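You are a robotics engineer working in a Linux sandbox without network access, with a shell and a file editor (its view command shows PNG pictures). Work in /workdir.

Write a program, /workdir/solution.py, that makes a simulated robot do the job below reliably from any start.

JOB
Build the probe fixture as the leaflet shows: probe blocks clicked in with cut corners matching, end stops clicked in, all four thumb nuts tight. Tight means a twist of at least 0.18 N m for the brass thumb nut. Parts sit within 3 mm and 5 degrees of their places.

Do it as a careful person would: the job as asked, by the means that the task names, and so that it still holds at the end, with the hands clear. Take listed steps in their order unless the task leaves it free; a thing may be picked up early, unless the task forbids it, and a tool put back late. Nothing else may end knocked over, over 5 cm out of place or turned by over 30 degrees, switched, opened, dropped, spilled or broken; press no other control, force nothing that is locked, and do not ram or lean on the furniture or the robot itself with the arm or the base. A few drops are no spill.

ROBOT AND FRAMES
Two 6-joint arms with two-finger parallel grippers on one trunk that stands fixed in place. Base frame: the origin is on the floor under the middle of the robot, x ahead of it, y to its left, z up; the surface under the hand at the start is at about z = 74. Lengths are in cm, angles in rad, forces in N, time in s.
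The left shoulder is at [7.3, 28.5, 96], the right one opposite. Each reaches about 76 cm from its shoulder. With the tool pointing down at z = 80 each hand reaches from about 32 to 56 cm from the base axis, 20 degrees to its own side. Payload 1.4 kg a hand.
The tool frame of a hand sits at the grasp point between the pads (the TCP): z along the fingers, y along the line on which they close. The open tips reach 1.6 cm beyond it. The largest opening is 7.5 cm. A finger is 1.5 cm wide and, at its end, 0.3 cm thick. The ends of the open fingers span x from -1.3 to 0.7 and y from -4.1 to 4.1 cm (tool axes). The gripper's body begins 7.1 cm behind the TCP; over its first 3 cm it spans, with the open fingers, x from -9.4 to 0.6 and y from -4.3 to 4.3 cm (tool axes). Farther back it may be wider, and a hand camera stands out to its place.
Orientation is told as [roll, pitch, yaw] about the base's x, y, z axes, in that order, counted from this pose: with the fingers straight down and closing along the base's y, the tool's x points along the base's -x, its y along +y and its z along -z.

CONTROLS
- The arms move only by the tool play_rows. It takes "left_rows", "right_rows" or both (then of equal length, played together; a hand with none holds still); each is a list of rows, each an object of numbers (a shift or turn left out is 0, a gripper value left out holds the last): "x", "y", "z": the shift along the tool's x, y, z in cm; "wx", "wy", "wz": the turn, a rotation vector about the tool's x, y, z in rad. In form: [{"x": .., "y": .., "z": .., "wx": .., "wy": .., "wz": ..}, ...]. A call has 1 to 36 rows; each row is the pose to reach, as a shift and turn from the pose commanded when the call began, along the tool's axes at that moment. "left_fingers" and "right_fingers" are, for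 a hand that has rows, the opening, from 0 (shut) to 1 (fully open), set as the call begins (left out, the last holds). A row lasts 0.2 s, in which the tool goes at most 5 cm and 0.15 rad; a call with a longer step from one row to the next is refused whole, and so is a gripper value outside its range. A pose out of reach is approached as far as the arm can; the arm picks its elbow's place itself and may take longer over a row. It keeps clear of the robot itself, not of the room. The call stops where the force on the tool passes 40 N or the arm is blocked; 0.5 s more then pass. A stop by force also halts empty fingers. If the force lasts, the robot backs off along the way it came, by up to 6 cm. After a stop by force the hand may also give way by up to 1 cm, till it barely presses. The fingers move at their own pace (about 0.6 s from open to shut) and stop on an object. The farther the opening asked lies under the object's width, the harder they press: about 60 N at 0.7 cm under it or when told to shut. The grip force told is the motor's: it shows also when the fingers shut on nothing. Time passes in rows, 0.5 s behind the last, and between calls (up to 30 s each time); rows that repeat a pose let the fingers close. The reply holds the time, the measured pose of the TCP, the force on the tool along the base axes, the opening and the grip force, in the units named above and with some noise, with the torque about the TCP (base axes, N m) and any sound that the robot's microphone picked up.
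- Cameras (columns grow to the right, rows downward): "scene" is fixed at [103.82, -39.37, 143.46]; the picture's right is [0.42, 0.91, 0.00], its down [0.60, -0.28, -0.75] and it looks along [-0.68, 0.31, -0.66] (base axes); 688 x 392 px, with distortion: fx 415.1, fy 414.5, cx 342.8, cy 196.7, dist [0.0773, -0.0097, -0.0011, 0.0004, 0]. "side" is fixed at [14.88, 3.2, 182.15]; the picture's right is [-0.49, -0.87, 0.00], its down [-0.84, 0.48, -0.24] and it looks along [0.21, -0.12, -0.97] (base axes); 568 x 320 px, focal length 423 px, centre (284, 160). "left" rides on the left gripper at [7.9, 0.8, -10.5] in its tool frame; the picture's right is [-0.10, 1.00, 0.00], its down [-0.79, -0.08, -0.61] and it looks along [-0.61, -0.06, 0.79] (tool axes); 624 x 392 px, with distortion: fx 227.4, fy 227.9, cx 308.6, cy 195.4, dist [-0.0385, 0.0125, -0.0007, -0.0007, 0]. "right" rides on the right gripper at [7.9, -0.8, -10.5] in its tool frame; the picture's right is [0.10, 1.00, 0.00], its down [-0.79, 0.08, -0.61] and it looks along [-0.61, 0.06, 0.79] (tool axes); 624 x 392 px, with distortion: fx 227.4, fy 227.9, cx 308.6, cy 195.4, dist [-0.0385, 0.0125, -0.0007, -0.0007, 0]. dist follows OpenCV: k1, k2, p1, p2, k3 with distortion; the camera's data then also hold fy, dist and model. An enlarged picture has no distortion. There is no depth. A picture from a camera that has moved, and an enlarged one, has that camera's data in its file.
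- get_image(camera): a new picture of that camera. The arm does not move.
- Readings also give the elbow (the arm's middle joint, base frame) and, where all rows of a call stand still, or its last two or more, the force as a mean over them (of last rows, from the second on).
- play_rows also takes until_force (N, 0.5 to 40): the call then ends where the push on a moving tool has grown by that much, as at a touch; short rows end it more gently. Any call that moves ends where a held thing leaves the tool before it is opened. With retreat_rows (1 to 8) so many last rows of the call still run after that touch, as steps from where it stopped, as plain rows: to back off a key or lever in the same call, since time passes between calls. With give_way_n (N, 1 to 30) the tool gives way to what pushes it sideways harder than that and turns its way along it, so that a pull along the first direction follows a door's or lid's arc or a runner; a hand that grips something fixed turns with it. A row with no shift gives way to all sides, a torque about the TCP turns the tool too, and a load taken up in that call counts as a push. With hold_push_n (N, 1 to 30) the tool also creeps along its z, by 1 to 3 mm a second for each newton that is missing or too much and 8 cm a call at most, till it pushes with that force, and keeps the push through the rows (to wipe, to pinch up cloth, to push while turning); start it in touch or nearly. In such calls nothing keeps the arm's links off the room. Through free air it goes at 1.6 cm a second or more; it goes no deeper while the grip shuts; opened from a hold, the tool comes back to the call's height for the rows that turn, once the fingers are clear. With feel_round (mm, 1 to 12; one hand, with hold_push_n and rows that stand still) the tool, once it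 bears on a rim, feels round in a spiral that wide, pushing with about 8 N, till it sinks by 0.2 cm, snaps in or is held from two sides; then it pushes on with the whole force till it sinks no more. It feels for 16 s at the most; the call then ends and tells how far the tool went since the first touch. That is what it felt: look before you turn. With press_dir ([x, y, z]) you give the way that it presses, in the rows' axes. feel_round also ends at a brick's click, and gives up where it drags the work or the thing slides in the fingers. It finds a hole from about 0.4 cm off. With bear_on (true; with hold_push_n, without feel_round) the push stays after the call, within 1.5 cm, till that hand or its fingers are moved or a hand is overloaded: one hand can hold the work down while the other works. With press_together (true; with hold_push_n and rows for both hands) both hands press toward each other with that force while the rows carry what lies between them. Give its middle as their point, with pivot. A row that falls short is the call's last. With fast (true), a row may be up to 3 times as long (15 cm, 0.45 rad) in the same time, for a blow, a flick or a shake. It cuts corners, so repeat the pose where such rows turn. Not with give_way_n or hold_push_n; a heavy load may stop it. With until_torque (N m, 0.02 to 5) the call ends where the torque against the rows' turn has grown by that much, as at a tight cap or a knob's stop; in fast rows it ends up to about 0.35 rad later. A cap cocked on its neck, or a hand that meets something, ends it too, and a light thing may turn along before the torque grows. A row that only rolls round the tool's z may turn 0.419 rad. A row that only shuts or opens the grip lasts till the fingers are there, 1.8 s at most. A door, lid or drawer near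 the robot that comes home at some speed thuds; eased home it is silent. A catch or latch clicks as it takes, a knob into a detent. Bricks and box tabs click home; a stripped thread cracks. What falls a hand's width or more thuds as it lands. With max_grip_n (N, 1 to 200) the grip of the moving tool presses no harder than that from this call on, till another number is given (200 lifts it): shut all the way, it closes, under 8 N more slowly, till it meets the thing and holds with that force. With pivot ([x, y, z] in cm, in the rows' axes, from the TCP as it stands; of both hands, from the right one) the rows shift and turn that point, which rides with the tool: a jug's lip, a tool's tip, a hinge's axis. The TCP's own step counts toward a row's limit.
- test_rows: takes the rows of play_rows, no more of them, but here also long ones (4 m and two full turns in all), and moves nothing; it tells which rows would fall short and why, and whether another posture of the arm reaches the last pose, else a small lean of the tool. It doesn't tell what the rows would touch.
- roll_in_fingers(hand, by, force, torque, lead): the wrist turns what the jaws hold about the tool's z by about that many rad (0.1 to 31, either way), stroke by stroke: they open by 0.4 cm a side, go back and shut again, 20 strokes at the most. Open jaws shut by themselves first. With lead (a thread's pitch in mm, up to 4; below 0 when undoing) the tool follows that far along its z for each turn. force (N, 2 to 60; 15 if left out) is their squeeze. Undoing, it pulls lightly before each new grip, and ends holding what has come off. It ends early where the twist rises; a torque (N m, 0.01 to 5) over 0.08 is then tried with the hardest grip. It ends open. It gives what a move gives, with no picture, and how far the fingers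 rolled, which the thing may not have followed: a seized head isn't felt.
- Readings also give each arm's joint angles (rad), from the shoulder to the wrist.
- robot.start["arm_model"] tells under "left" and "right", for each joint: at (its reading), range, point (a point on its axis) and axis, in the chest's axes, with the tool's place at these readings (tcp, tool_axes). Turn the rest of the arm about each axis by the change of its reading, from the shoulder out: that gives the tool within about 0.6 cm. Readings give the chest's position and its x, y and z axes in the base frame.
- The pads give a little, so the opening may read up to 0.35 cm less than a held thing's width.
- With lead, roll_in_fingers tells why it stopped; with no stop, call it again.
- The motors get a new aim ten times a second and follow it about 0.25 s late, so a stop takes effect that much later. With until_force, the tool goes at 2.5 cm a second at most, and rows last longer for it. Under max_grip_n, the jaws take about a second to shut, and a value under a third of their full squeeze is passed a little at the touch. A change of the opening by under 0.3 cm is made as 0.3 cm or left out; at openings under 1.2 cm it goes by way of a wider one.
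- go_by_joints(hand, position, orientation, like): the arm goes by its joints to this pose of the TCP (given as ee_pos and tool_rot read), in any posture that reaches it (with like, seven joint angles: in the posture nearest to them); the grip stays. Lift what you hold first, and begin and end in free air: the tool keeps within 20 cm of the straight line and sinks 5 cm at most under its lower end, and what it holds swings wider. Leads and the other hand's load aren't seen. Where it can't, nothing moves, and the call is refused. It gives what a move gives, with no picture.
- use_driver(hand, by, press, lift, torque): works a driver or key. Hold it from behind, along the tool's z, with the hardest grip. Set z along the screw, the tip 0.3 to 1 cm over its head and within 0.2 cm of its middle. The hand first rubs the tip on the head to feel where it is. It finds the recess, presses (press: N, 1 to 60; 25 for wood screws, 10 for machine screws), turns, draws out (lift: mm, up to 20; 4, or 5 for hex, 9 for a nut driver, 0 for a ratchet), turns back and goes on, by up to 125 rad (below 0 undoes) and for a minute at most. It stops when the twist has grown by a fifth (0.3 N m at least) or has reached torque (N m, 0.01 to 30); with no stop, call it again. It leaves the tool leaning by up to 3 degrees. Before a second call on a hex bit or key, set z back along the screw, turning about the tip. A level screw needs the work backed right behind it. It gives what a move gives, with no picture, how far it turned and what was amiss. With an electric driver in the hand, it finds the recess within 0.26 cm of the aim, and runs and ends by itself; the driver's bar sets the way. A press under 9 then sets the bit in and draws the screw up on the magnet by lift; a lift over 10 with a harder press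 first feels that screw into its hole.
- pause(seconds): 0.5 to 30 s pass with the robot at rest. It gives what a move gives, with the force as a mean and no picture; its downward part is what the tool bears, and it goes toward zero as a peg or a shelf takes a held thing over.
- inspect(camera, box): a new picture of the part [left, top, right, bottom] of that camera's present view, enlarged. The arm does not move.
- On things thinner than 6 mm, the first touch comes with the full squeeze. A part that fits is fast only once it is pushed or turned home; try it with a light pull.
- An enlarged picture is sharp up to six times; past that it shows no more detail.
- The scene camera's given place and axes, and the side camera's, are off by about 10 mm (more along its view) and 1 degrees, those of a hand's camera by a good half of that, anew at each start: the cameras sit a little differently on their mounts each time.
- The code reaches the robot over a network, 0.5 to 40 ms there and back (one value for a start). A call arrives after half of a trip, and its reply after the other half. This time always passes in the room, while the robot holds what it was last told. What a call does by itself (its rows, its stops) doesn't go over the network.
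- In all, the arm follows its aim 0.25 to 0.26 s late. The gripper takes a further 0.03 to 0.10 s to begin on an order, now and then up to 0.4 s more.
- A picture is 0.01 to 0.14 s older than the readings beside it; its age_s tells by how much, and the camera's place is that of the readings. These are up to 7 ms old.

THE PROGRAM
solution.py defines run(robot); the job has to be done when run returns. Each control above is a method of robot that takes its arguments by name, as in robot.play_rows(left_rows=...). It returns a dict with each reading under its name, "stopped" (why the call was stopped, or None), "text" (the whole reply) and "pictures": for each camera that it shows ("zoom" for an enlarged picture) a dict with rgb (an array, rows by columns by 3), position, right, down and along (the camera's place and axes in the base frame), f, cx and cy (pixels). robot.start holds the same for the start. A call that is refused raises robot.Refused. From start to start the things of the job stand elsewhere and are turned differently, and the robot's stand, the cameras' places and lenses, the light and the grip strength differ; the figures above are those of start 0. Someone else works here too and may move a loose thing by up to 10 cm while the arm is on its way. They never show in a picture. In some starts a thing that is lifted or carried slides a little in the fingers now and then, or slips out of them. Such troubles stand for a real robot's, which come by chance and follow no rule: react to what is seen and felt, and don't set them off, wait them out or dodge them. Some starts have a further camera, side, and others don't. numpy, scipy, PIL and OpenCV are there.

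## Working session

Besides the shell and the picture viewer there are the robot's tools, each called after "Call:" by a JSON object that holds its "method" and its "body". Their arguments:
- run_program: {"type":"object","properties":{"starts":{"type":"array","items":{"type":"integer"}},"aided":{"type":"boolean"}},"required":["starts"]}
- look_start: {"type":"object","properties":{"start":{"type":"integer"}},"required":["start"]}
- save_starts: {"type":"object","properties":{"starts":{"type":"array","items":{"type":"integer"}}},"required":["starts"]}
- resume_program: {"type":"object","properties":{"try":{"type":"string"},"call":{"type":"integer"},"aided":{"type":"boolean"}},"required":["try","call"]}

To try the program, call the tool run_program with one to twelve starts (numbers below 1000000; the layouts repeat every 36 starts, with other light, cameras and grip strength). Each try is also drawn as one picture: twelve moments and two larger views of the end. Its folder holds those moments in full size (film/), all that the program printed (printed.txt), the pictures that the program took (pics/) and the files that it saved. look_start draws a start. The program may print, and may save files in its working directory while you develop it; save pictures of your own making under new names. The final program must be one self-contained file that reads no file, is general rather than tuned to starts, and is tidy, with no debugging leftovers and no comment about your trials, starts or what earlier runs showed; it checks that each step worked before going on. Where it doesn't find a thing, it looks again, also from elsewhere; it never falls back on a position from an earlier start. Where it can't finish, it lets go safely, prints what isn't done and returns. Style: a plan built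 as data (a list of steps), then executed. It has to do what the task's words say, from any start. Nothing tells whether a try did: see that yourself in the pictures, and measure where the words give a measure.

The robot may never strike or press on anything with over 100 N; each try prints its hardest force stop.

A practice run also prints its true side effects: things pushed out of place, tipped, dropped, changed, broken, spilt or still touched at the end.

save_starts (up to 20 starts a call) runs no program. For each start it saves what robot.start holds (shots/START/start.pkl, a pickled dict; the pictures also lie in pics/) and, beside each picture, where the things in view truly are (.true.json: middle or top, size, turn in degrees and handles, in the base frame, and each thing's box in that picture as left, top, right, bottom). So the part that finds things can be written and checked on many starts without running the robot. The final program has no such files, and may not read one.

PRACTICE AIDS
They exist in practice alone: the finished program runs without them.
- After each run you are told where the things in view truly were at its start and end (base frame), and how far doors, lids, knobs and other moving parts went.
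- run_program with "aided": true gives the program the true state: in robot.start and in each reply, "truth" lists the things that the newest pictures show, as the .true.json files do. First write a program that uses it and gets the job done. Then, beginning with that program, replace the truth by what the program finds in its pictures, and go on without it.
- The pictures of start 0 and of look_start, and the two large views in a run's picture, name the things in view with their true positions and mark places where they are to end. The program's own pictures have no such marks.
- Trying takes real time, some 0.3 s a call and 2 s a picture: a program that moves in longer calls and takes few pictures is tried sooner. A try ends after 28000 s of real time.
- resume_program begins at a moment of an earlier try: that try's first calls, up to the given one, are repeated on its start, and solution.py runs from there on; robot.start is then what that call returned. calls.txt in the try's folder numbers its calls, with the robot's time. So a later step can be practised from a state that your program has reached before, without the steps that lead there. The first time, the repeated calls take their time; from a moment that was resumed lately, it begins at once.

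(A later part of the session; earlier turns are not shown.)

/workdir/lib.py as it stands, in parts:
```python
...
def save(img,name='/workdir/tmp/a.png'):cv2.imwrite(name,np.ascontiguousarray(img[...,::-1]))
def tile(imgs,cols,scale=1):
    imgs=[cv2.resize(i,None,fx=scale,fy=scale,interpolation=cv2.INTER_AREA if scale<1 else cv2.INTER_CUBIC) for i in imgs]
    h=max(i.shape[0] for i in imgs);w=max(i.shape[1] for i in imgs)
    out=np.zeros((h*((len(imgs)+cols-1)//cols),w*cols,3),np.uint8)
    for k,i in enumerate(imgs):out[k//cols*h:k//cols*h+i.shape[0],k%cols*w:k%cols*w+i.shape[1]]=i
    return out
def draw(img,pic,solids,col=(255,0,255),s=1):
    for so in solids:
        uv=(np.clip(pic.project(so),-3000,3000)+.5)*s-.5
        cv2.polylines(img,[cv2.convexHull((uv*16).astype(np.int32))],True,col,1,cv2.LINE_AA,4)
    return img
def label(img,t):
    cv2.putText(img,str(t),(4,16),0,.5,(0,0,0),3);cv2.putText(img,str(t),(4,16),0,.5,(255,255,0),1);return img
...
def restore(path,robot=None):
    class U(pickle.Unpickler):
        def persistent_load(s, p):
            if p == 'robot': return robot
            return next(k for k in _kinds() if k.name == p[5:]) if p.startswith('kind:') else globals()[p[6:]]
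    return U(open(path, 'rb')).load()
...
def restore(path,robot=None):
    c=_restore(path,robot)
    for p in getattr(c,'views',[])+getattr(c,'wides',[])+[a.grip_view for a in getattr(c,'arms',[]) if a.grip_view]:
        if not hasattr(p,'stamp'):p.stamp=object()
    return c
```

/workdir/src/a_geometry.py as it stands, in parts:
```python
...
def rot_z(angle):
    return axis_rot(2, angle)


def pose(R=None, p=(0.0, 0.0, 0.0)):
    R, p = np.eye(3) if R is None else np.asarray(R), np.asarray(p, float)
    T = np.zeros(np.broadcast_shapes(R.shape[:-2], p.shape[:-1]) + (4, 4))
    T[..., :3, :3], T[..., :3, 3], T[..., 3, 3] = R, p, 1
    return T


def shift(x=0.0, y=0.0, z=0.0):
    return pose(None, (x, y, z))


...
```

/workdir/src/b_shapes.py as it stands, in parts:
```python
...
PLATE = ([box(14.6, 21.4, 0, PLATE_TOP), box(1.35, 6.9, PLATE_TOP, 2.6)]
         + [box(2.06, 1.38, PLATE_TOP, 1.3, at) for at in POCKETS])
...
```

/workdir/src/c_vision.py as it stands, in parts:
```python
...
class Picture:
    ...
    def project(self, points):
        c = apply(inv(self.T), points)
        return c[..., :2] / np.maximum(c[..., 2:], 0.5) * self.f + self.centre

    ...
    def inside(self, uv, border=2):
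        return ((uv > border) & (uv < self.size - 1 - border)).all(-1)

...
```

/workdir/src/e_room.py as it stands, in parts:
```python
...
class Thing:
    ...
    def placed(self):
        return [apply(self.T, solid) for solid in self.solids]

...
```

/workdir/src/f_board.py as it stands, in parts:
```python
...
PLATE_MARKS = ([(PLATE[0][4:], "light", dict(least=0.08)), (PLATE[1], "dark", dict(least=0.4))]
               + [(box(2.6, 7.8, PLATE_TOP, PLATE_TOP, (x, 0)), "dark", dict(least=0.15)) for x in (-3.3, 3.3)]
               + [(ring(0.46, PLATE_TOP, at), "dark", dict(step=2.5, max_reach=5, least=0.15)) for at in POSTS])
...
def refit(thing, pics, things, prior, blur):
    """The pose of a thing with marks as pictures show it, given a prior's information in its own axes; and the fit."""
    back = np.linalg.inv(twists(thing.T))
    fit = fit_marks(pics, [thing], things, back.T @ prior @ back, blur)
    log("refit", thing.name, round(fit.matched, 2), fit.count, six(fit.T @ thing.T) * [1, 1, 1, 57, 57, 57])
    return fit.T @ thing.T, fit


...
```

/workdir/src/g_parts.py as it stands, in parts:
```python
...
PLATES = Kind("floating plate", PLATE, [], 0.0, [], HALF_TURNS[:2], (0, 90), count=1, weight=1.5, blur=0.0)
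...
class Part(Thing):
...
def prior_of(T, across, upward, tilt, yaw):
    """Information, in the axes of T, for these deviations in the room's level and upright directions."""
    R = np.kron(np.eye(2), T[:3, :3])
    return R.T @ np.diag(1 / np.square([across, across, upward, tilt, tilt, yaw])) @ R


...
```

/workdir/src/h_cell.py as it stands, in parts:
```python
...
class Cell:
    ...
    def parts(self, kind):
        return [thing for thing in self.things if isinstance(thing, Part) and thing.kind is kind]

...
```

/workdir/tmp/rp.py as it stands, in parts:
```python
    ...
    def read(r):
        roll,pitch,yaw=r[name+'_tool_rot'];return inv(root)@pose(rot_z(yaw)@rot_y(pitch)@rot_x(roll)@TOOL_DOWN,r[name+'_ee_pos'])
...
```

```bash
cd /workdir && W=150 ./lg 042_start161 930 1130 | grep -vE "displacement|RESYNC|stopped stopped" | head -70; echo; W=150 ./lg 042_start163 985 1125 | grep -vE "displacement|RESYNC|stopped stopped" | head -60
```

```text
930 touched [0. 0.] [-0.62 -0.21 6.66]
931 first stroke [0.38 3.18 5.89]
933 pull 0.09
936 run down left 32 lean 0
940 see thumb nut [-0.1 -0.04 1.06 0.44 -0.04 0.02] m 0.92 n 93 fill 0.96
947 stroke 0.8 None 31 [0.45 1.82 0.07]
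954 stroke 0.72 None 31 [1.39 2.71 -1.38]
961 stroke 0.64 None 31 [1.01 1.93 -0.88]
968 stroke 0.56 None 31 [1.62 3.12 -1.58]
975 stroke 0.48 None 31 [1.43 2.75 -1.06]
982 stroke 0.4 None 31 [1.14 2.02 -1.09]
989 stroke 0.32 None 31 [1.33 2.35 -1.42]
996 stroke 0.23 None 31 [0.54 2.01 -0.97]
1004 stroke 0.15 stopped in row 17 (left hand): the torque grew by 11 [-1.14 0.15 0.42]
1013 stroke 0.13 stopped in row 24 (left hand): the torque grew by 16 [2.12 -0.38 -0.61]
1021 stroke 0.08 None 31 [0.01 1.35 0.16]
1028 stroke 0.0 stopped in row 3 (left hand): the torque grew by t 0 [0.12 0.22 -1.16]
1034 stroke 0.0 None 31 [-0. 1.24 -0.52]
1041 stroke 0 stopped in row 3 (left hand): the torque grew by t 0 [0.23 -0.11 -1.55]
1047 stroke 0.0 None 31 [-0.38 0.28 -0.6]
1055 stroke 0 stopped in row 3 (left hand): the torque grew by t 0 [-0.16 -1.6 -1.12]
1061 stroke 0.0 None 31 [0.13 1.17 -0.71]
1068 stroke 0 stopped in row 3 (left hand): the torque grew by t 0 [0.15 0.66 -0.8]
1069 TROUBLE tighten a thumb nut on the near left post - the nut doesn't get tight
1071 run down left 32 lean 0
1075 see thumb nut [-0.05 -0.45 -6.01 -0.3 0.16 -0.02] m 0.84 n 81 fill 0.96
1081 stroke 0.25 stopped in row 3 (left hand): the torque grew by t 1 [-0.13 -0.14 1.09]
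1090 stroke 0.25 stopped in row 3 (left hand): the torque grew by t 0 [-0.23 1.99 -0.87]
1094 see thumb nut [-0.14 -0.12 2.11 0.21 -0.17 -0.08] m 0.82 n 83 fill 0.96
1094 DONE tighten a thumb nut on the near left post
1104 identify thumb nut 2 [22.58 -37.25 1.57] up [0. -0. 1.] yaw -1 m 0.80 fill 0.92 score 11.6 gap 0.10
1104 pick thumb nut right cost 8.3 open 4.4 lean 52 rest None 
1108 see thumb nut [-0.85 -2.6 0.43 0.09 0.01 -0.21] m 0.89 n 109 fill 0.91
1113 down [-0.56 0.09 0.8]
1114 gripped 2.45 2.56 [-0.84 -0.31 -1.35]
1116 see thumb nut [0.3 0.17 0.22 0.05 -0.95 -0.] m 0.62 n 50 fill 0.89
1116 arc 23
1126 above [-0.07 0.31 0.09] [0.3 0.01 16.05]
1128 touched [0. 0.] [-0.32 1.21 7.93]
1129 first stroke [-1.93 1.63 7.78]

988 see thumb nut [-0.36 -2.26 2.13 0.4 -0.18 0.19] m 0.83 n 85 fill 0.97
988 DONE tighten a thumb nut on the near left post
998 identify thumb nut 2 [-17.4 -37.31 1.64] up [0. -0. 1.] yaw 0 m 0.77 fill 0.96 score 11.8 gap 0.17
998 pick thumb nut right cost 1.2 open 4.4 lean 0 rest None 
1002 see thumb nut [0.56 0.21 0.55 -0.06 -0.04 0.18] m 0.86 n 88 fill 0.91
1006 down [0.82 -0.62 0.48]
1007 gripped 2.5 2.56 [-0.67 -0.43 -1.41]
1009 TROUBLE tighten a thumb nut on the near right post - the thumb nut is not where it was
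1015 identify thumb nut 1 [-20.39 -29.33 0.78] up [0. -0. -1.] yaw 178 m 0.60 fill 0.79 score 6.5 gap 0.25
1023 identify thumb nut 2 [-20.42 -29.31 0.54] up [-0. -0. -1.] yaw 178 m 0.81 fill 0.94 score 11.9 gap 0.02
1023 pick thumb nut right cost 16.7 open 4.4 lean 30 rest [-14.23 16.29 1.75 -0.48 1.79 0.37] 
1027 see thumb nut [0.07 0.23 0.01 0.08 -0.19 0.17] m 0.71 n 67 fill 0.88
1031 down [-0.65 0.09 -0.54]
1032 gripped 2.46 2.56 [-0.35 -0. -0.44]
1034 see thumb nut [-0.23 0.34 -0.15 0.01 -0.56 0.01] m 0.56 n 39 fill 0.76
1051 identify thumb nut 2 [-13.44 16.65 1.43] up [0. 1. 0.] yaw 124 m 0.66 fill 0.91 score 10.1 gap 0.15
1051 pick thumb nut left cost 5.1 open 4.4 lean 30 rest None 
1057 see thumb nut [0.2 -3.6 -1.56 -0.25 -0.21 0.03] m 0.71 n 71 fill 0.95
1061 down [-0.18 0.28 0.4]
1062 gripped 2.53 2.56 [-0.86 0.37 -0.79]
1064 see thumb nut [-0.26 -0.1 0.77 -0.07 -0.17 -0.] m 0.68 n 49 fill 0.92
1064 arc 14
1074 above [0.28 0.35 0.12] [0.27 0.35 13.14]
1076 touched [0. 0.] [-0.01 0.15 6.82]
1077 first stroke [2.24 2.2 5.45]
1079 pull 0.24
1082 run down right 32 lean 0
1088 see thumb nut [0. 0. 0. 0. 0. 0.] m 0.00 n 0 fill 0.00
1088 TROUBLE tighten a thumb nut on the near right post - the nut is not on its post
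1098 identify end stop 2 [-9.4 -8.73 7.66] up [0.55 0.54 0.64] yaw -105 m 0.26 fill 0.43 score -2.6 gap 1.74
1098 TROUBLE tighten a thumb nut on the near right post - the thumb nut is not where it was
1118 identify thumb nut 2 [-14.2 2.38 0.64] up [-0. -0. -1.] yaw 180 m 0.73 fill 0.94 score 11.4 gap 0.11
1118 pick thumb nut right cost 16.7 open 4.4 lean 30 rest [-14.23 16.29 1.75 -0.48 1.79 0.37] 
1124 see thumb nut [0.19 0.14 1.84 -0.22 -0.07 -0.14] m 0.70 n 66 fill 0.85
```

```bash
cd /workdir && for r in runs/04[12]_*; do grep -E "pull|TROUBLE tighten|DONE tighten" $r/log.txt | awk '/pull/{p=$NF; printf "%s ", p} /TROUBLE/{printf "T(%s) ", $NF} /DONE/{printf "| "}'; echo " ${r#runs/}"; done; W=150 ./lg 042_start157 676 760 | grep -vE "displacement|RESYNC|stopped stopped|refit" | head -60
```

```text
0.13 | 0.61 0.34 0.11 | 0.66 0.16 | 0.09 |  041_start109
0.54 0.09 | 0.04 | T(was) 0.09 | 0.13 |  041_start110
0.08 | -0.03 | 0.11 | 0.07 |  041_start113
0.68 0.18 | 0.37 0.46 0.81 0.67 0.62 0.88 0.49 0.85 0.69 0.64 0.54 0.44 0.91 0.45 T(thread) 0.12 | 0.16 | 0.04 |  041_start114
0.13 | 0.1 | 0.09 | 0.14 |  041_start116
0.68 0.14 0.01 | 0.52 -0.01 | 0.08 | 0.09 |  041_start118
0.04 | 0.07 | 0.13 | 0.15 |  041_start119
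0.7 0.12 | 0.08 | 0.05 | 0.1 |  041_start120
0.63 0.13 | 0.0 | 0.54 0.08 | 0.07 |  041_start121
0.08 | 0.0 | 0.03 | 0.04 |  041_start122
0.03 | 0.04 | 0.03 | 0.6 0.46 0.53 0.67 0.51 0.59 0.47 0.55 0.51 0.47 0.61 0.63 0.53 0.54 T(thread) 0.62 0.66 0.61 0.6 0.89 0.51 0.48 0.52 0.79 0.73 0.72 0.48 0.53 0.48 T(thread) 0.11 |  041_start130
0.05 | 0.1 | 0.07 | 0.52 0.01 | 0.66 0.56 0.78 0.76  041_start140
0.01 | 0.03 | 0.12 | 0.08 |  042_start144
T(way) 0.12 | 0.1 | 0.05 | 0.08 |  042_start157
0.06 | 0.93 0.96 0.09 | 0.12 | 0.08 |  042_start159
0.14 | 0.05 | 0.66 0.09 T(tight) | 0.02 |  042_start161
0.01 | 0.01 | 0.09 | 0.1 |  042_start162
0.07 | 0.05 | 0.12 | T(was) 0.24 T(post) T(was) 0.05 |  042_start163
0.14 | 0.12 | T(was) 0.14 | 0.08 |  042_start164
0.61 0.05 | 0.08 | 0.09 | 0.56 0.08 |  042_start167
0.09 | 0.04 | 0.05 | 0.07 |  042_start168
T(was) 0.06 | 0.1 | 0.72 0.64 0.1 | 0.51 0.07 |  042_start170
-0.01 | 0.06 | 0.08 | 0.03 |  042_start171
 042_start172
679 see floating plate [0.02 0.03 -0.05 0. 0.07 0.03] m 0.99 n 272 fill 1.00
679 SLID [-0.05 -0.06 0.03 -0.05 -0. -0.06]
684 see floating plate [0.07 -0.01 0.12 -0.19 -0.09 0.01] m 0.98 n 269 fill 1.00
684 SLID [-0.01 -0.02 -0.15 0.08 0.19 0.03]
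686 above [0.75 0.4 0.09] [0.84 0.47 19.07]
688 touched [0. 0.] [3.13 -0.28 14.92]
689 spiral 0.8 [0.48 -0.23 14.63]
690 spiral 1.4 [-0.66 0.22 15.03]
691 spiral 2.0 [2.03 0.01 14.46]
692 spiral 2.6 [-0.85 0.22 14.34]
693 spiral 3.1 [2.57 1.26 14.69]
694 spiral 3.7 [0.7 -2.1 14.49]
695 spiral 4.3 [-0.55 1.97 14.63]
696 lowered [1.07 1.42 15.86]
702 see floating plate [0.09 0.07 -0.12 0.32 -0.16 0.17] m 0.99 n 270 fill 1.00
702 SLID [0.01 -0.01 0.15 0.22 -0.32 -0.07]
705 above [0.95 0.39 0.17] [0.85 0.69 17.72]
707 touched [0. 0.] [2.3 -0.78 14.75]
708 spiral 0.8 [1.26 -0.88 14.44]
709 spiral 1.4 [-0.37 -0.78 15.48]
710 spiral 2.0 [1.25 0.42 14.11]
711 spiral 2.6 [-0.9 -0.54 14.95]
712 spiral 3.1 [2.81 1.24 14.53]
713 spiral 3.7 [0.1 -1.51 14.15]
714 spiral 4.3 [-0.48 2. 14.59]
715 lowered [0.8 0.97 15.59]
721 see floating plate [0.01 0.12 0.09 0.26 -0.09 0.03] m 0.99 n 269 fill 1.00
721 SLID [0.05 0.03 -0.07 0.09 -0.26 0.02]
723 above [0.81 0.15 0.28] [1.01 0.3 20.02]
725 touched [1.3 0.] [4.08 -2.97 18.88]
726 spiral 0.8 [1.47 -1.78 18.25]
727 spiral 1.4 [0.99 -0.63 18.45]
728 spiral 2.0 [3.52 -0.33 18.32]
729 spiral 2.6 [-0.17 -1.69 18.57]
730 spiral 3.1 [4.59 0.25 18.67]
731 spiral 3.7 [2.08 -2.5 18.52]
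732 spiral 4.3 [1.33 0.64 18.26]
733 lowered [3.94 0.27 18.63]
739 see floating plate [-0.1 2.49 -3.93 0.81 0.09 0.03] m 1.00 n 270 fill 1.00
739 SLID [-3.79 0.06 2.35 -0.06 -0.81 -0.07]
742 above [0.54 0.24 0.05] [-1.97 0.61 18.85]
744 touched [-1.3 0.] [0.44 -2.11 15.45]
745 spiral 0.8 [-0.88 0.22 6.04]
746 lowered [0.63 -0.47 1.66]
747 lowered [0.03 -0.86 1.07]
752 see floating plate [-0.53 0.29 0.41 0.04 -0.17 0.08] m 0.98 n 180 fill 1.00
752 DONE lay the floating plate on the springs
752 pick thumb nut right cost 7.8 open 4.4 lean 0 rest [-17. -1. 0. 0. 0. 0.] 
758 see thumb nut [0.78 0.34 1.6 -0.07 -0.31 0.11] m 0.92 n 93 fill 0.87
```

```bash
cd /workdir && for r in runs/03[5-9]_* runs/04[012]_*; do [ -f $r/log.txt ] && grep -q "SNAP 0 " $r/log.txt && { echo -n "${r#runs/}: "; awk '/SNAP 0 /{exit} /refit floating/{printf "%s/%s ", $6, $7}' $r/log.txt; echo; }; done | awk '{ if (NF>2 || $2+0<0.7) print }'; W=150 ./lg 042_start161 1225 1260 | grep -vE "RESYNC" | head -14;  W=150 ./lg 042_start167 1535 1680 | grep -vE "RESYNC" | head -40
```

```text
035_start54: 0.67/754 
036_start62: 0.68/933 
036_start64: 0.66/928 
036_start69: 0.69/931 
041_start114: 0.69/1348 
041_start116: 0.68/1144 
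041_start118: 0.68/941 
041_start122: 0.67/993 
042_start170: 0.69/983 
042_start172: 0.44/565 0.5/778 
1228 see end stop [3.12 -2.08 0.67 -0.17 -0.11 -0.68] m 0.71 n 49 fill 0.97
1232 down [0.48 0.37 1.3]
1233 gripped 1.22 1.3 [0.8 -0.54 1.29]
1235 see end stop [0.29 0.07 1.9 0. 0.1 -0.] m 0.16 n 7 fill 0.66
1235 TROUBLE click in end stop 1 - the end stop doesn't sit in the fingers as it should
1245 pick end stop right cost 1.6 open 3.1 lean 23 rest None 
1249 see end stop [2.88 -0.5 -0.23 -0.07 0.2 0.36] m 0.99 n 68 fill 0.95
1253 down [0.08 0.13 0.58]
1254 gripped 1.2 1.3 [-0.22 -0.27 0.07]
1256 see end stop [0.42 0.08 0.68 0.04 -1.22 -0.01] m 0.59 n 26 fill 0.62
1256 goal 0.3 [0.4 0.4 0.4] lean 23 slack 0.40
1260 displacement [0 1] 0.8
1535 see end stop [0. 1.61 -0.05 0.9 -0.01 -0.02] m 0.79 n 22 fill 0.83
1551 identify end stop 2 [-4.86 -47.56 0.66] up [0. 1. 0.] yaw -75 m 0.75 fill 0.97 score 10.5 gap 0.00
1551 pick end stop right cost 11.7 open 3.9 lean 45 rest [-2.66 -46.91 0.12 0.22 -0.17 -1.3] 
1555 see end stop [0. 0. 0. 0. 0. 0.] m 0.00 n 0 fill 0.00
1555 TROUBLE click in end stop 3 - the end stop doesn't lie as it did
1565 identify end stop 2 [4.35 -16.45 1.2] up [-0. 1. 0.] yaw 30 m 0.72 fill 0.99 score 10.5 gap -0.16
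1565 pick end stop right cost 14.2 open 2.8 lean 45 rest [3.17 -45.3 0.12 0.09 -0.34 -2.6] 
1570 see end stop [-1.87 -0.11 -1.28 -0.2 0.02 0.02] m 0.95 n 72 fill 0.97
1575 down [0.65 0.11 0.1]
1576 gripped 2.01 2.1 [0.46 0.21 0.2]
1578 see end stop [0.02 -4.25 0.93 0. 0. 0.] m 0.00 n 0 fill 1.00
1578 TROUBLE click in end stop 3 - the end stop doesn't sit in the fingers as it should
1597 identify end stop 2 [3.18 -45.06 0.68] up [0. 1. 0.] yaw -105 m 0.64 fill 0.95 score 9.9 gap 0.03
1597 pick end stop right cost 11.3 open 3.9 lean 45 rest [3.17 -45.3 0.12 0.09 -0.34 -2.6] 
1601 see end stop [0.19 -0.12 -0.44 0.17 0.04 0.02] m 0.83 n 69 fill 0.94
1605 down [-0.66 0.24 -0.03]
1606 gripped 2.01 2.1 [-0.66 0.63 -0.32]
1608 see end stop [0. 1.22 -0.05 0.65 -0. -0.01] m 0.86 n 24 fill 0.81
1624 identify end stop 2 [1.81 -43.12 0.59] up [0. 1. -0.] yaw -151 m 0.81 fill 0.94 score 10.7 gap -0.06
1624 pick end stop right cost 10.5 open 3.9 lean 23 rest None 
1628 see end stop [-0.3 0.62 -1.15 0.18 -0.62 -0.06] m 0.71 n 70 fill 0.99
1632 down [-0.76 -0.68 0.32]
1633 gripped 2.01 2.1 [-0.34 -0.19 0.23]
1635 see end stop [0.16 0.3 -0.55 -0.2 -0.03 -0.01] m 0.73 n 52 fill 0.99
1635 goal 3.3 [0.31 0.31 0.31] lean 67 slack 0.53
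1639 displacement [0 0] 0.85
1644 displacement [0 0] 0.78
1645 above [0.04 -0.32 -0.04] [1.07 0.5 11.67]
1647 touched [0. 0.] [-0.9 -0.8 1.45]
1648 press 10 [3.24 -6.78 7.79] [-1.4 -0.8 2.3]
1649 press 17 [3.24 -6.8 7.78] [1.9 0.1 2.9]
1650 heard snap
1650 press 23 [3.22 -6.7 7.7] [0.9 -0.5 2.7]
1656 see end stop [0.07 -1.21 0.28 0.12 -0.14 -0.2] m 0.85 n 47 fill 0.98
1656 DONE click in end stop 3
1664 identify end stop 2 [-4.16 -47.42 2.56] up [0.71 -0. 0.71] yaw -150 m 0.00 fill 0.00 score -4.9 gap 1.04
1664 TROUBLE click in end stop 4 - the end stop is not where it was
1670 identify end stop 1 [3.77 -52.81 0.15] up [0. 1. 0.] yaw -87 m 0.95 fill 0.95 score 8.4 gap -0.50
1678 identify end stop 2 [3.56 -52.81 0.56] up [0. 1. 0.] yaw -86 m 0.86 fill 0.94 score 11.0 gap -0.09
1678 pick end stop right cost 12.3 open 3.9 lean 45 rest [-2.66 -46.91 0.12 0.22 -0.17 -1.3] 
```

```bash
cd /workdir && cat > tmp/pl.py <<'E'
exec(open('/workdir/lib.py').read())
def log(*a):pass
import functools as ft
_fp=fit_pose
for run in sys.argv[1:]:
    cell=restore('/workdir/runs/'+run+'/snap_0.pkl')
    true=cell.parts(PLATES)[0]; things=[t for t in cell.things if not isinstance(t,Part)]
    out=[]
    for play in (1e-3,2.0):
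        fit_pose=ft.partial(_fp,play=play)
        for T in (true.T, shift(4,-5,0)@true.T@pose(rot_z(0.5)), shift(-3,-40,0)@true.T, shift(-3,22,0)@true.T):
            th=Part(PLATES.name,PLATE,marks=PLATE_MARKS,kind=PLATES,T=T)
            T2,fit=refit(th,cell.wides,things+[th],prior_of(T,1.0,0.005,0.0003,0.1),0.5)
            out.append(f'{fit.matched:.2f}/{fit.count}')
        out.append('|')
    print(run,len(cell.wides),*out)
    if run.endswith('172'):
        ims=[label(draw(p.rgb.copy(),p,true.placed()),k) for k,p in enumerate(cell.wides) if p.inside(p.project(true.T[:3,3]))]
        save(tile(ims[:9],3,0.8))
E
rm -f tmp/a.png; OMP_NUM_THREADS=1 python3 tmp/pl.py 042_start172 042_start170 041_start114 041_start122 042_start144
```

```text
042_start172 17 0.50/782 0.05/88 0.14/172 0.11/53 | 0.77/1185 0.05/96 0.21/258 0.12/58 |
042_start170 16 0.69/986 0.04/71 0.06/64 0.03/21 | 0.83/1183 0.05/93 0.06/66 0.06/45 |
041_start114 16 0.70/1359 0.04/94 0.07/113 0.05/40 | 0.78/1525 0.05/105 0.09/147 0.03/31 |
041_start122 16 0.68/1022 0.10/152 0.20/204 0.06/50 | 0.82/1249 0.10/143 0.27/281 0.09/76 |
042_start144 16 0.83/1614 0.13/230 0.06/85 0.04/40 | 0.92/1773 0.14/241 0.06/92 0.04/43 |
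```

View /workdir/tmp/a.png

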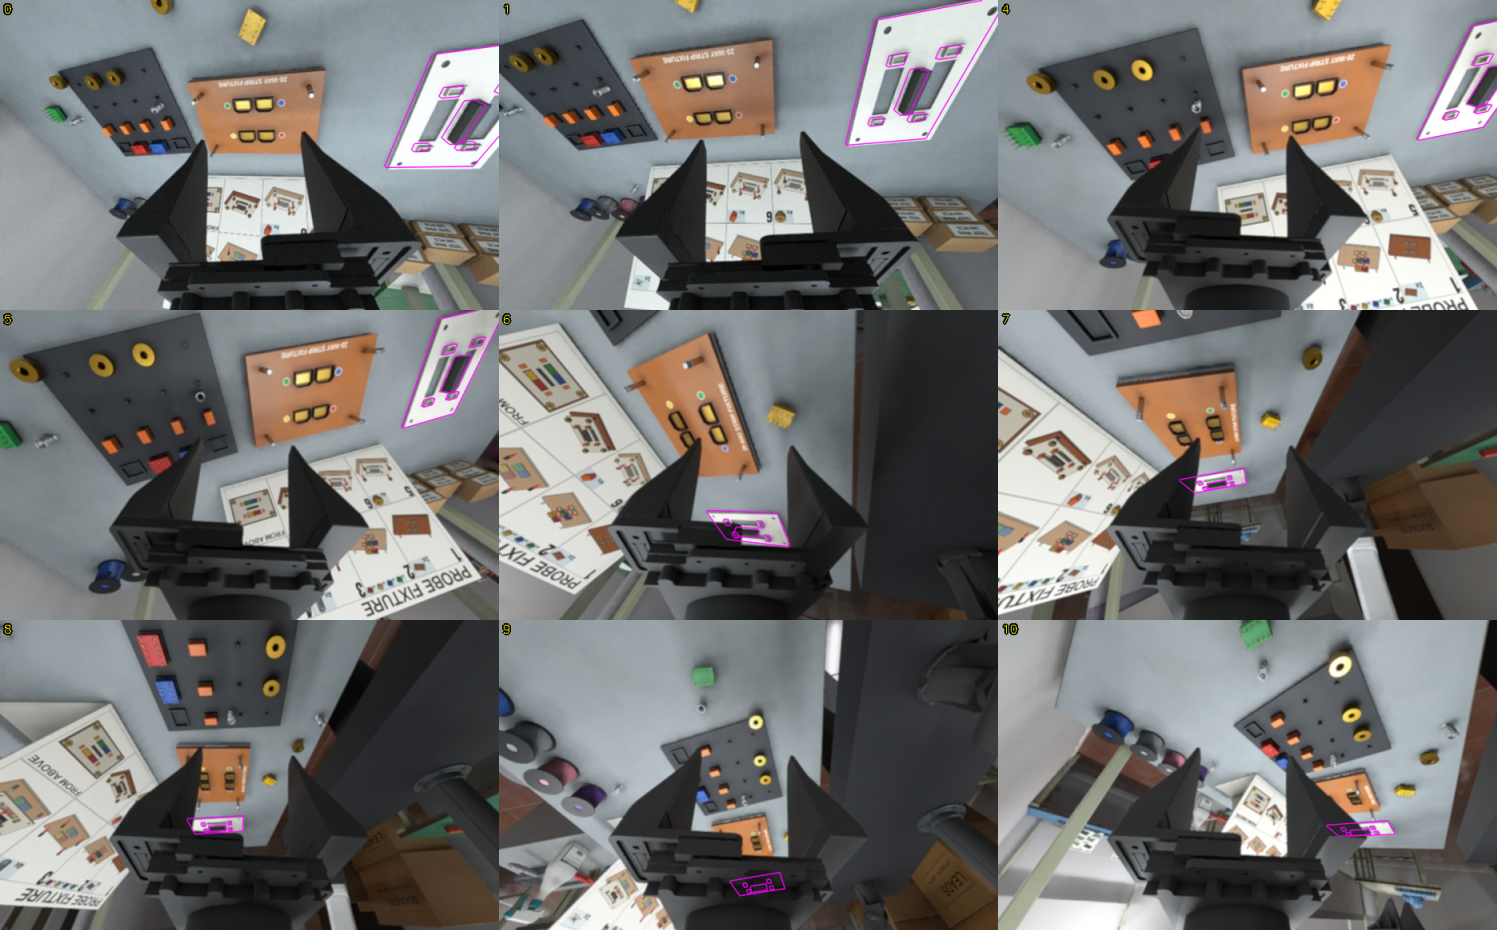

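```bash
cd /workdir && wc -l src/*.py && cat src/h_cell.py
```

```text
   177 src/a_geometry.py
    66 src/b_shapes.py
   280 src/c_vision.py
   374 src/d_arm.py
   124 src/e_room.py
   171 src/f_board.py
   332 src/g_parts.py
   334 src/h_cell.py
   248 src/i_grasps.py
   436 src/j_skills.py
    84 src/k_plan.py
  2626 total


# ---------------------------------------------------------------- the cell: both arms and all that is known

CLUTTER = 3.3   # the height of loose parts
TABLE = np.stack(np.meshgrid(np.arange(-23, 28, 2.0), np.arange(-63, 54, 2.0), [1.0]), -1).reshape(-1, 3)
FINE_TABLE = np.stack(np.meshgrid(np.arange(-24, 29, 0.4), np.arange(-64, 54, 0.4), [0.0]), -1)[:, :, 0]
TILE = np.array([0.6, 0.37])    # half the size of a survey picture, in focal lengths


def bump(points, middle, spread):
    return np.exp(-0.5 * (norm(points[..., :2] - np.asarray(middle)[:2]) / spread) ** 2)


class Cell:
    def __init__(self, robot):
        self.rng = np.random.default_rng(0)
        pics = [Picture(straightened(data), camera_pose(data)) for data in robot.start["pictures"].values()]
        board = spot(pics, "board", TABLE_HEIGHT + BOARD_TOP, BOARD_PATTERN, (48, 4), (18, 18), SMALL_TURNS[3:-3])
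        from_base = inv(shift(z=TABLE_HEIGHT) @ board)
        self.arms = [Arm(robot, name, from_base) for name in ("left", "right")]
        self.out = list(self.arms)
        self.base = Thing("base", BASE, np.eye(4), marks=BASE_MARKS, fixed=True)
        self.leaflet = Thing("leaflet", [box(8, 50, 0, 31, (4, 0))], pose(rot_y(LEAFLET_LEAN), (11.5, 0, 0)), False)
        self.clutter = Thing("clutter", [box(60, 130, 0, CLUTTER)], np.eye(4), False)
        self.trunk = Thing("trunk", [box(34, 89, 70, 86.5)], from_base, False)
        self.things = [self.base, self.leaflet, self.trunk,
                       Thing("surroundings", [box(20, 140, 0, 16, (40, 0)), box(90, 10, 0, 80, (0, -72))], np.eye(4), False)]
        self.forget_views()
        self.hints, self.mishaps = [], []

    def forget_views(self):
        self.wides, self.views, self.seen = [], [], np.zeros(len(TABLE))

    def parts(self, kind):
        return [thing for thing in self.things if isinstance(thing, Part) and thing.kind is kind]

    def missing(self, kinds):
        return [kind for kind in kinds if len(self.parts(kind)) < kind.count]

    def others(self, part):
        return [thing for thing in self.things if thing is not part]

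    def named(self, name):
        return next((thing for thing in self.things if thing.name == name), None)

    # ---- moving about

    def bring_out(self, arm):
        for other in [other for other in self.out if other is not arm]:
            self.park(other)
        self.out = [arm]

    def go(self, arm, T, opening=None):
        """Takes an arm over the loose parts to a pose, with the other arm out of its way."""
        self.bring_out(arm)
        arm.correction = np.eye(4)
        way = route(arm, self.others(arm.held) + [self.clutter], T, round(min(opening or arm.width, MAX_OPENING), 1), arm.load)
        if arm.follow(way, 1.0 if arm.held is None else 0.75, opening=opening):
            raise Trouble(f"the {arm.name} arm was stopped on its way")
        if not norm((inv(arm.read) @ arm.aim)[:3, 3]) < 0.7:
            log("RESYNC", six(inv(arm.read) @ arm.aim))
        arm.relax()

    def go_to_best(self, options):
        """Takes an open hand to the best pose that it can get to.  The options hold a worth, an arm and a pose."""
        for option in sorted(options, key=lambda option: -option[0]):
            try:
                self.go(option[1], option[2], MAX_OPENING)
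                return option
            except Trouble:
                continue
        raise Trouble("there is no place to look from")

    def park(self, arm):
        T = arm.model.mount @ pose(tool_turn(-arm.side * 0.45, 0.2), (28, -arm.side * 12, 100 - arm.root[2, 3]))
        arm.correction = np.eye(4)
        arm.follow(route(arm, self.things + [self.clutter], T, round(arm.width, 1)))
        arm.relax()
        self.out.remove(arm)

    def free_spots(self, part):
        """A few places on the table, at several distances from the arms, where a part can be rested."""
        points = TABLE * [1, 1, 0.3]
        room = np.min([thing.distance(points) - (0 if thing.name in GROUNDS or isinstance(thing, Part) else 9)
                       for thing in self.others(part)] + [points[:, 0] + 24], 0) - norm(part.kind.corners[:, :2]).max()
        away = np.array([norm((points - arm.model.mount[:3, 3])[:, :2]) for arm in self.arms])
        costs = np.array([np.abs(away[k] - far) for k in (0, 1) for far in (32, 44)] + [np.abs(away.max(0) - far) for far in (36, 46)])
        costs = costs + 0.05 * norm(points - part.middle) + 2 * np.maximum(6 - room, 0) + np.where(room > 2, 0, np.inf)
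        return np.unique(points[costs.argmin(1)[np.isfinite(costs.min(1))]] * [1, 1, 0], axis=0)

    # ---- knowing where the arm and the parts are

    def calibrate(self, arm):
        """Lets an arm learn its camera's place from its fingers, and its joints' errors from the board."""
        self.bring_out(arm)
        self.wides += calibrate(arm, self.things + [self.clutter], self.rng, 8)[:4]
        for turn in (0.0, 0.5, -0.5, 1.0):
            with contextlib.suppress(Trouble):
                self.go(arm, arm.model.mount @ pose(tool_turn(turn), (36, -arm.side * 8, 86 - arm.root[2, 3])))
            for opening in (MAX_OPENING, 2.4):
                arm.grip(opening, 2)
                sight_fingers(arm)
            arm.grip(MAX_OPENING)
            if len(arm.model.fingers) >= 2:
                return
        raise Trouble(f"the {arm.name} fingers could not be seen")

    def sight(self, arm):
        """Corrects the arm's pose by the fixed things that its camera shows.  Returns the picture."""
        pic = arm.look()
        if arm.held:
            arm.held.T = arm.tool @ arm.hand
        marked = [thing for thing in self.things if thing.fixed and thing.marks]
        locate(arm, pic, marked, self.things)
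        pics_out([pic], "sight", [apply(t.T, m[0]) for t in marked for m in t.marks])
        arm.correction = pic.T @ inv(arm.model.tool(arm.q) @ arm.model.eye)
        if arm.held:
            arm.held.T = arm.tool @ arm.hand
        return pic

    def see(self, arm, part, prior, reach, pic=None):
        """Refits a part's pose, within `reach` of where it is taken to be, in a picture.  False if it isn't there."""
        before = part.T
        if part.kind is PLATES:
            pic = arm.look()
            T, fit = refit(part, [pic], self.things, prior, reach / 2)
            found, fill = fit.matched > 0.55 and fit.count > 60, 1
        else:
            pic = pic or arm.look_at(part.middle)
            T, fit, fill = track(part.kind, pic, part.T, self.others(part), prior, reach)
            needed = (0.4, 0.2 * (part.kind is not SPRINGS)) if part is arm.held else (0.5, 0.2 if part.kind is SPRINGS else 0.3)
            found = fill > needed[0] and fit.matched >= needed[1]
        log("see", part.name, six(inv(before) @ T) * [10, 10, 10, 57, 57, 57], f"m {fit.matched:.2f} n {fit.count} fill {fill:.2f}")
        pics_out([pic], f"see {fit.matched:.2f} {fill:.2f}", [apply(T, s) for s in part.solids])
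        if found:
            part.T = T
        return found

    def look_from(self, point, part, steepness, merit):
        """Takes a camera to a free place, near a point, whose direction has the best merit.  Returns the arm."""
        options, probes = [], point + box(1.6, 1.6, -0.5, -0.5)[:4]
        for arm in self.arms:
            tools, q = viewpoints(arm, self.things + [self.clutter], point, 16, 25, self.rng, 1.5, lean=0.6, steepness=steepness)
            if len(tools):
                eyes = (tools @ arm.model.eye)[:, :3, 3]
                hidden = np.any([[thing.hides(probe, eyes) for probe in probes] for thing in self.others(part) if thing.solid], 0)
                worth = merit(unit(eyes - point)) - 3 * hidden.mean(0) - 3 * self.trunk.hides(point, eyes, 0.8) \
                    - 0.25 * np.abs(q - arm.q).max(-1) - (arm not in self.out)
                options += [(worth[k], arm, tools[k]) for k in np.argsort(-worth)[:3]]
        arm = self.go_to_best(options)[1]
        self.sight(arm)
        return arm

    def close_look(self, kinds, point, part=None):
        """Looks at a point from two sides.  Returns the part that is there, if there is one of these kinds."""
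        pics, ways = [], [UP]
        for steepness in ((0.7, 0.95), (0.55, 0.9)):
            arm = self.look_from(point, part, steepness, lambda way: 3 * np.minimum(norm(way - ways[-1]), 0.5 * len(ways)))
            pics.append(arm.look_at(point, 9))
            ways.append(unit(arm.camera[:3, 3] - point))
        return self.newcomer(identify(kinds, pics, point, self.others(part), 0.28 if SPRINGS in kinds else 0.36), part)

    def newcomer(self, found, sought=None):
        """A part that has been found, unless it is a known one other than the one sought."""
        known = [thing for thing in self.others(sought) if isinstance(thing, Part) and thing.kind is not PLATES]
        return found if found and all(norm(found.middle - other.middle) > 1.2 for other in known) else None

    def examine(self, part):
        """Makes sure of how a loose part lies, and of a block's cut corners."""
        if part.kind is PLATES:
            return
        if not part.sure:
            found = self.close_look(next(kinds for kinds in LOOKS if part.kind in kinds), part.middle, part)
            if not found or found.kind is not part.kind:
                self.lose(part, found)
            if part.keyed:
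                found.T = min((found.T, found.T @ pose(rot_z(math.pi))), key=lambda T: -T[:3, 0] @ part.T[:3, 0])
            part.T, part.sure = found.T, True
        if part.kind in BLOCKS and not part.keyed:
            self.read_key(part)

    def read_key(self, part):
        """Turns a block's pose so that its x points to the cut corners."""
        tray, evidence, ways = self.named("tray"), 0.0, [UP]
        pocket = apply(inv(tray.T), part.T[:3, 3]) if tray else np.zeros(3)
        if min(norm(pocket - [8.25, y, 0.8]) for y in TRAY_COLUMNS) < 0.6:
            evidence = part.T[:3, 0] @ tray.T[:3, 0]
        upright = part.T[2, 2] > 0.7
        while abs(evidence) < 0.55 and len(ways) < 5:
            def merit(way):
                local = way @ part.T[:3, :3]
                return 2 * np.abs(local[:, 0] * local[:, 1]) - 6 * np.abs(local[:, 2] - 0.3 * upright) \
                    + np.min([norm(way - w) for w in ways], 0)

            arm = self.look_from(part.middle, part, (0.3, 0.75 if upright else 1), merit)
            ways.append(unit(arm.camera[:3, 3] - part.middle))
            more = key_evidence(part, arm.look_at(part.middle), self.others(part))
            if more is None:
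                self.lose(part)
            evidence += more
            log("key", part.name, ways[-1] @ part.T[:3, :3], round(evidence, 2))
        part.T, part.keyed = part.T @ pose(rot_z(math.pi * (evidence < 0))), True
        log("keyed", part.name, round(yaw_of(part.T) / DEG), part.T[2, :3])

    # ---- searching the table

    def in_view(self, cameras, aims):
        """Which places of the table pictures around these aims would show from these camera poses."""
        c, aims = apply(inv(cameras), TABLE), (inv(cameras) @ np.r_[aims, 1])[..., None, :3]
        xy = c[..., :2] / np.maximum(c[..., 2:], 1.0)
        middle = np.maximum(aims[..., :2] / aims[..., 2:], [-9, TILE[1] - 0.84])
        way = cameras[..., None, :3, 3] - TABLE
        shown = (np.abs(xy - middle) < TILE * 0.88).all(-1) & (xy[..., 1] < -0.13) & (unit(way)[..., 2] > 0.62) & (norm(way) < 44)
        for k, thing in itertools.product(np.ndindex(cameras.shape[:-2]), (self.leaflet, self.trunk)):
            if thing.solid:
                shown[k][shown[k]] = ~thing.hides(cameras[k][:3, 3], TABLE[shown[k]], 1.0)
        return shown

    def scan(self, likely):
        """Takes a wide and a near view of as many likely places of the table, not seen so far, as it can."""
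        wanted, options = likely * 0.3 ** self.seen * ((TABLE[:, 0] < 14) | (np.abs(TABLE[:, 1]) > 18)), []
        for aim in TABLE[self.rng.choice(len(TABLE), 8, p=wanted ** 2 / (wanted ** 2).sum())]:
            for arm in (arm for arm in self.arms if aim[1] * arm.side < 12):
                tools, q = viewpoints(arm, self.things + [self.clutter], aim, 27, 36, self.rng, band=(-0.55, -0.4))
                if len(tools):
                    effort = 5 + np.abs(q[:50] - arm.q).max(-1) + 4 * (arm not in self.out)
                    worth = self.in_view(tools[:50] @ arm.model.eye, aim) @ wanted / effort
                    options.append((worth.max(), arm, tools[worth.argmax()], aim))
        if not options:
            return
        _, arm, _, aim = self.go_to_best(options)
        self.wides.append(self.sight(arm))
        self.seen += self.in_view(arm.camera, aim)
        c = apply(inv(arm.camera), aim)
        self.views.append(arm.look(apply(arm.camera, 30 * box(*2 * TILE, 1, 1, c[:2] / c[2])), 0))
        pics_out(self.views[-1:], "scan")

    def find_flat(self, thing, height, pattern, middle, span, yaws):
        """Adds a thing that lies flat on the table, if the wide views show it."""
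        thing.T = spot(self.wides, "dark", height, pattern, middle, span, yaws)
        thing.T, fit = refit(thing, self.wides, self.things + [thing], prior_of(thing.T, 1.0, 0.005, 0.0003, 0.1), 0.5)
        if fit.matched > 0.5 and fit.count > 150:
            self.things.append(thing)

    def likeliest(self, kinds):
        """The place where the near views best show these kinds' colours with nothing known to account for it."""
        grid = FINE_TABLE + 1.2 * UP
        for thing in (thing for thing in self.things if thing.name in GROUNDS):
            corner = thing.solids[0].max(0)
            over = (np.abs(apply(inv(thing.T), FINE_TABLE)[..., :2]) < corner[:2]).all(-1)
            grid[over, 2] = np.maximum(grid[over, 2], thing.T[2, 3] + corner[2] + 1.2)
        total, count = np.zeros((2,) + grid.shape[:2], np.float32)
        for pic in self.views:
            uv, grow = pic.project(grid), 0.35 * pic.f / pic.T[2, 3]
            value = np.max([pic.channel(kind.colour.replace("wire", "distant wire")) * (1 - decoys(pic, kind, self.things, grow))
                            for kind in kinds], 0) * (1 - pic.explained)
            seen = pic.inside(uv, 4) & (sample(pic.hidden, uv) == 0) & (pic.depth(grid) > 4) & ~self.trunk.hides(pic.T[:3, 3], grid)
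            total, count = total + sample(value, uv) * seen, count + seen
        near = np.min([norm((grid - arm.model.mount[:3, 3])[..., :2]) for arm in self.arms], 0) < 74
        heat = near * cv2.blur(total, (5, 5)) / (cv2.blur(count, (5, 5)) + 0.3)
        log("heat", kinds[0].name, round(float(heat.max()), 2), grid[np.unravel_index(heat.argmax(), heat.shape)])
        return grid[np.unravel_index(heat.argmax(), heat.shape)] if heat.max() > 0.3 else None

    def gather(self):
        """Adds the things that the views show and that aren't known yet."""
        if not self.named("tray"):
            self.find_flat(Thing("tray", TRAY, marks=TRAY_MARKS, fixed=True), TRAY_TOP, TRAY_PATTERN, (0, -28), (12, 12), SMALL_TURNS)
        if self.missing([PLATES]):
            self.find_flat(Part(PLATES.name, PLATE, marks=PLATE_MARKS, kind=PLATES), PLATE_TOP, PLATE_PATTERN,
                           (-2, 32), (20, 20), np.arange(0, 180, 5) * DEG)
        for kinds in LOOKS:
            for _ in range(14):
                point = self.likeliest(kinds) if self.missing(kinds) else None
                if point is None:
                    break
                pics = [pic for pic in self.views if pic.inside(pic.project(point), 2 * pic.f / pic.T[2, 3])
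                        and not sample(pic.hidden, pic.project(point[None]))[0] and not self.trunk.hides(pic.T[:3, 3], point, 0.8)]
                pics = [pic.closeup(point, 8) for pic in sorted(pics, key=lambda pic: norm(pic.T[:3, 3] - point))[:2]]
                part = self.newcomer(pics and identify(kinds, pics, point, self.things, 0.5))
                with contextlib.suppress(Trouble):
                    part = part or self.close_look(kinds, point)
                if part:
                    self.things.append(part)
                for pic in self.views:
                    pic.paint([point + box(1.6, 1.6, -0.6, 0.6)] + (part.placed() if part else []), 0.35 * pic.f / pic.T[2, 3], pic.explained)

    def search(self, kinds, scans):
        """Looks over the table, first around the hints, till no part of these kinds is missing."""
        x, y = TABLE[:, 0], TABLE[:, 1]
        likely = 0.05 + ((y > -54) & (y < 16)) * any(kind is not PLATES for kind in kinds) \
            + 0.7 * ((y > 20) & (y < 44) & (np.abs(x) < 14)) * (PLATES in kinds) + sum(6 * bump(TABLE, hint, 6) for hint in self.hints)
        for _ in range(scans):
            if not self.missing(kinds):
                self.hints = []
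                return
            self.scan(likely)
            if self.leaflet.solid:
                self.gather()

    def survey(self):
        """Calibrates both arms, then finds the leaflet's stand, the tray and all the parts."""
        left, right = self.arms
        self.calibrate(left)
        right.model.told_mount = left.model.mount @ inv(left.root) @ right.root
        right.model.learn()
        self.calibrate(right)
        boards = [arm.root @ inv(arm.model.mount) for arm in self.arms]
        place = np.mean([T[:3, 3] for T in boards + 2 * [inv(self.trunk.T)]], 0)
        self.trunk.T, self.trunk.solid = inv(pose(rot_z(np.mean([yaw_of(T) for T in boards])), place)), True
        kinds = BLOCKS + [SPRINGS, NUTS, STOPS, PLATES]
        self.search(kinds, 8)
        self.leaflet.solids, self.leaflet.T, self.leaflet.solid = [LEAFLET], find_leaflet(self.wides), True
        log("leaflet", self.leaflet.T[:3, 3], yaw_of(self.leaflet.T) / DEG)
        self.gather()
        self.search(kinds, 14)

    def lose(self, part, found=None):
        """Gives up what is known of a part, so that it is sought again."""
        self.things = self.others(part) + [found] * (found is not None)
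        self.hints.append(part.middle)
        self.forget_views()
        raise Trouble(f"the {part.name} is not where it was")

    def loose(self, kind):
        """The parts of a kind that are still to be fitted; sought if one is lost or no known one promises to be taken."""
        if all(part.fixed or part.failures > 2 for part in self.parts(kind)):
            self.search([kind], 16)
        elif self.hints:
            self.search([kind], 3)
        parts = [part for part in self.parts(kind) if not part.fixed]
        if not parts:
            raise Trouble(f"no {kind.name} was found")
        return parts
```

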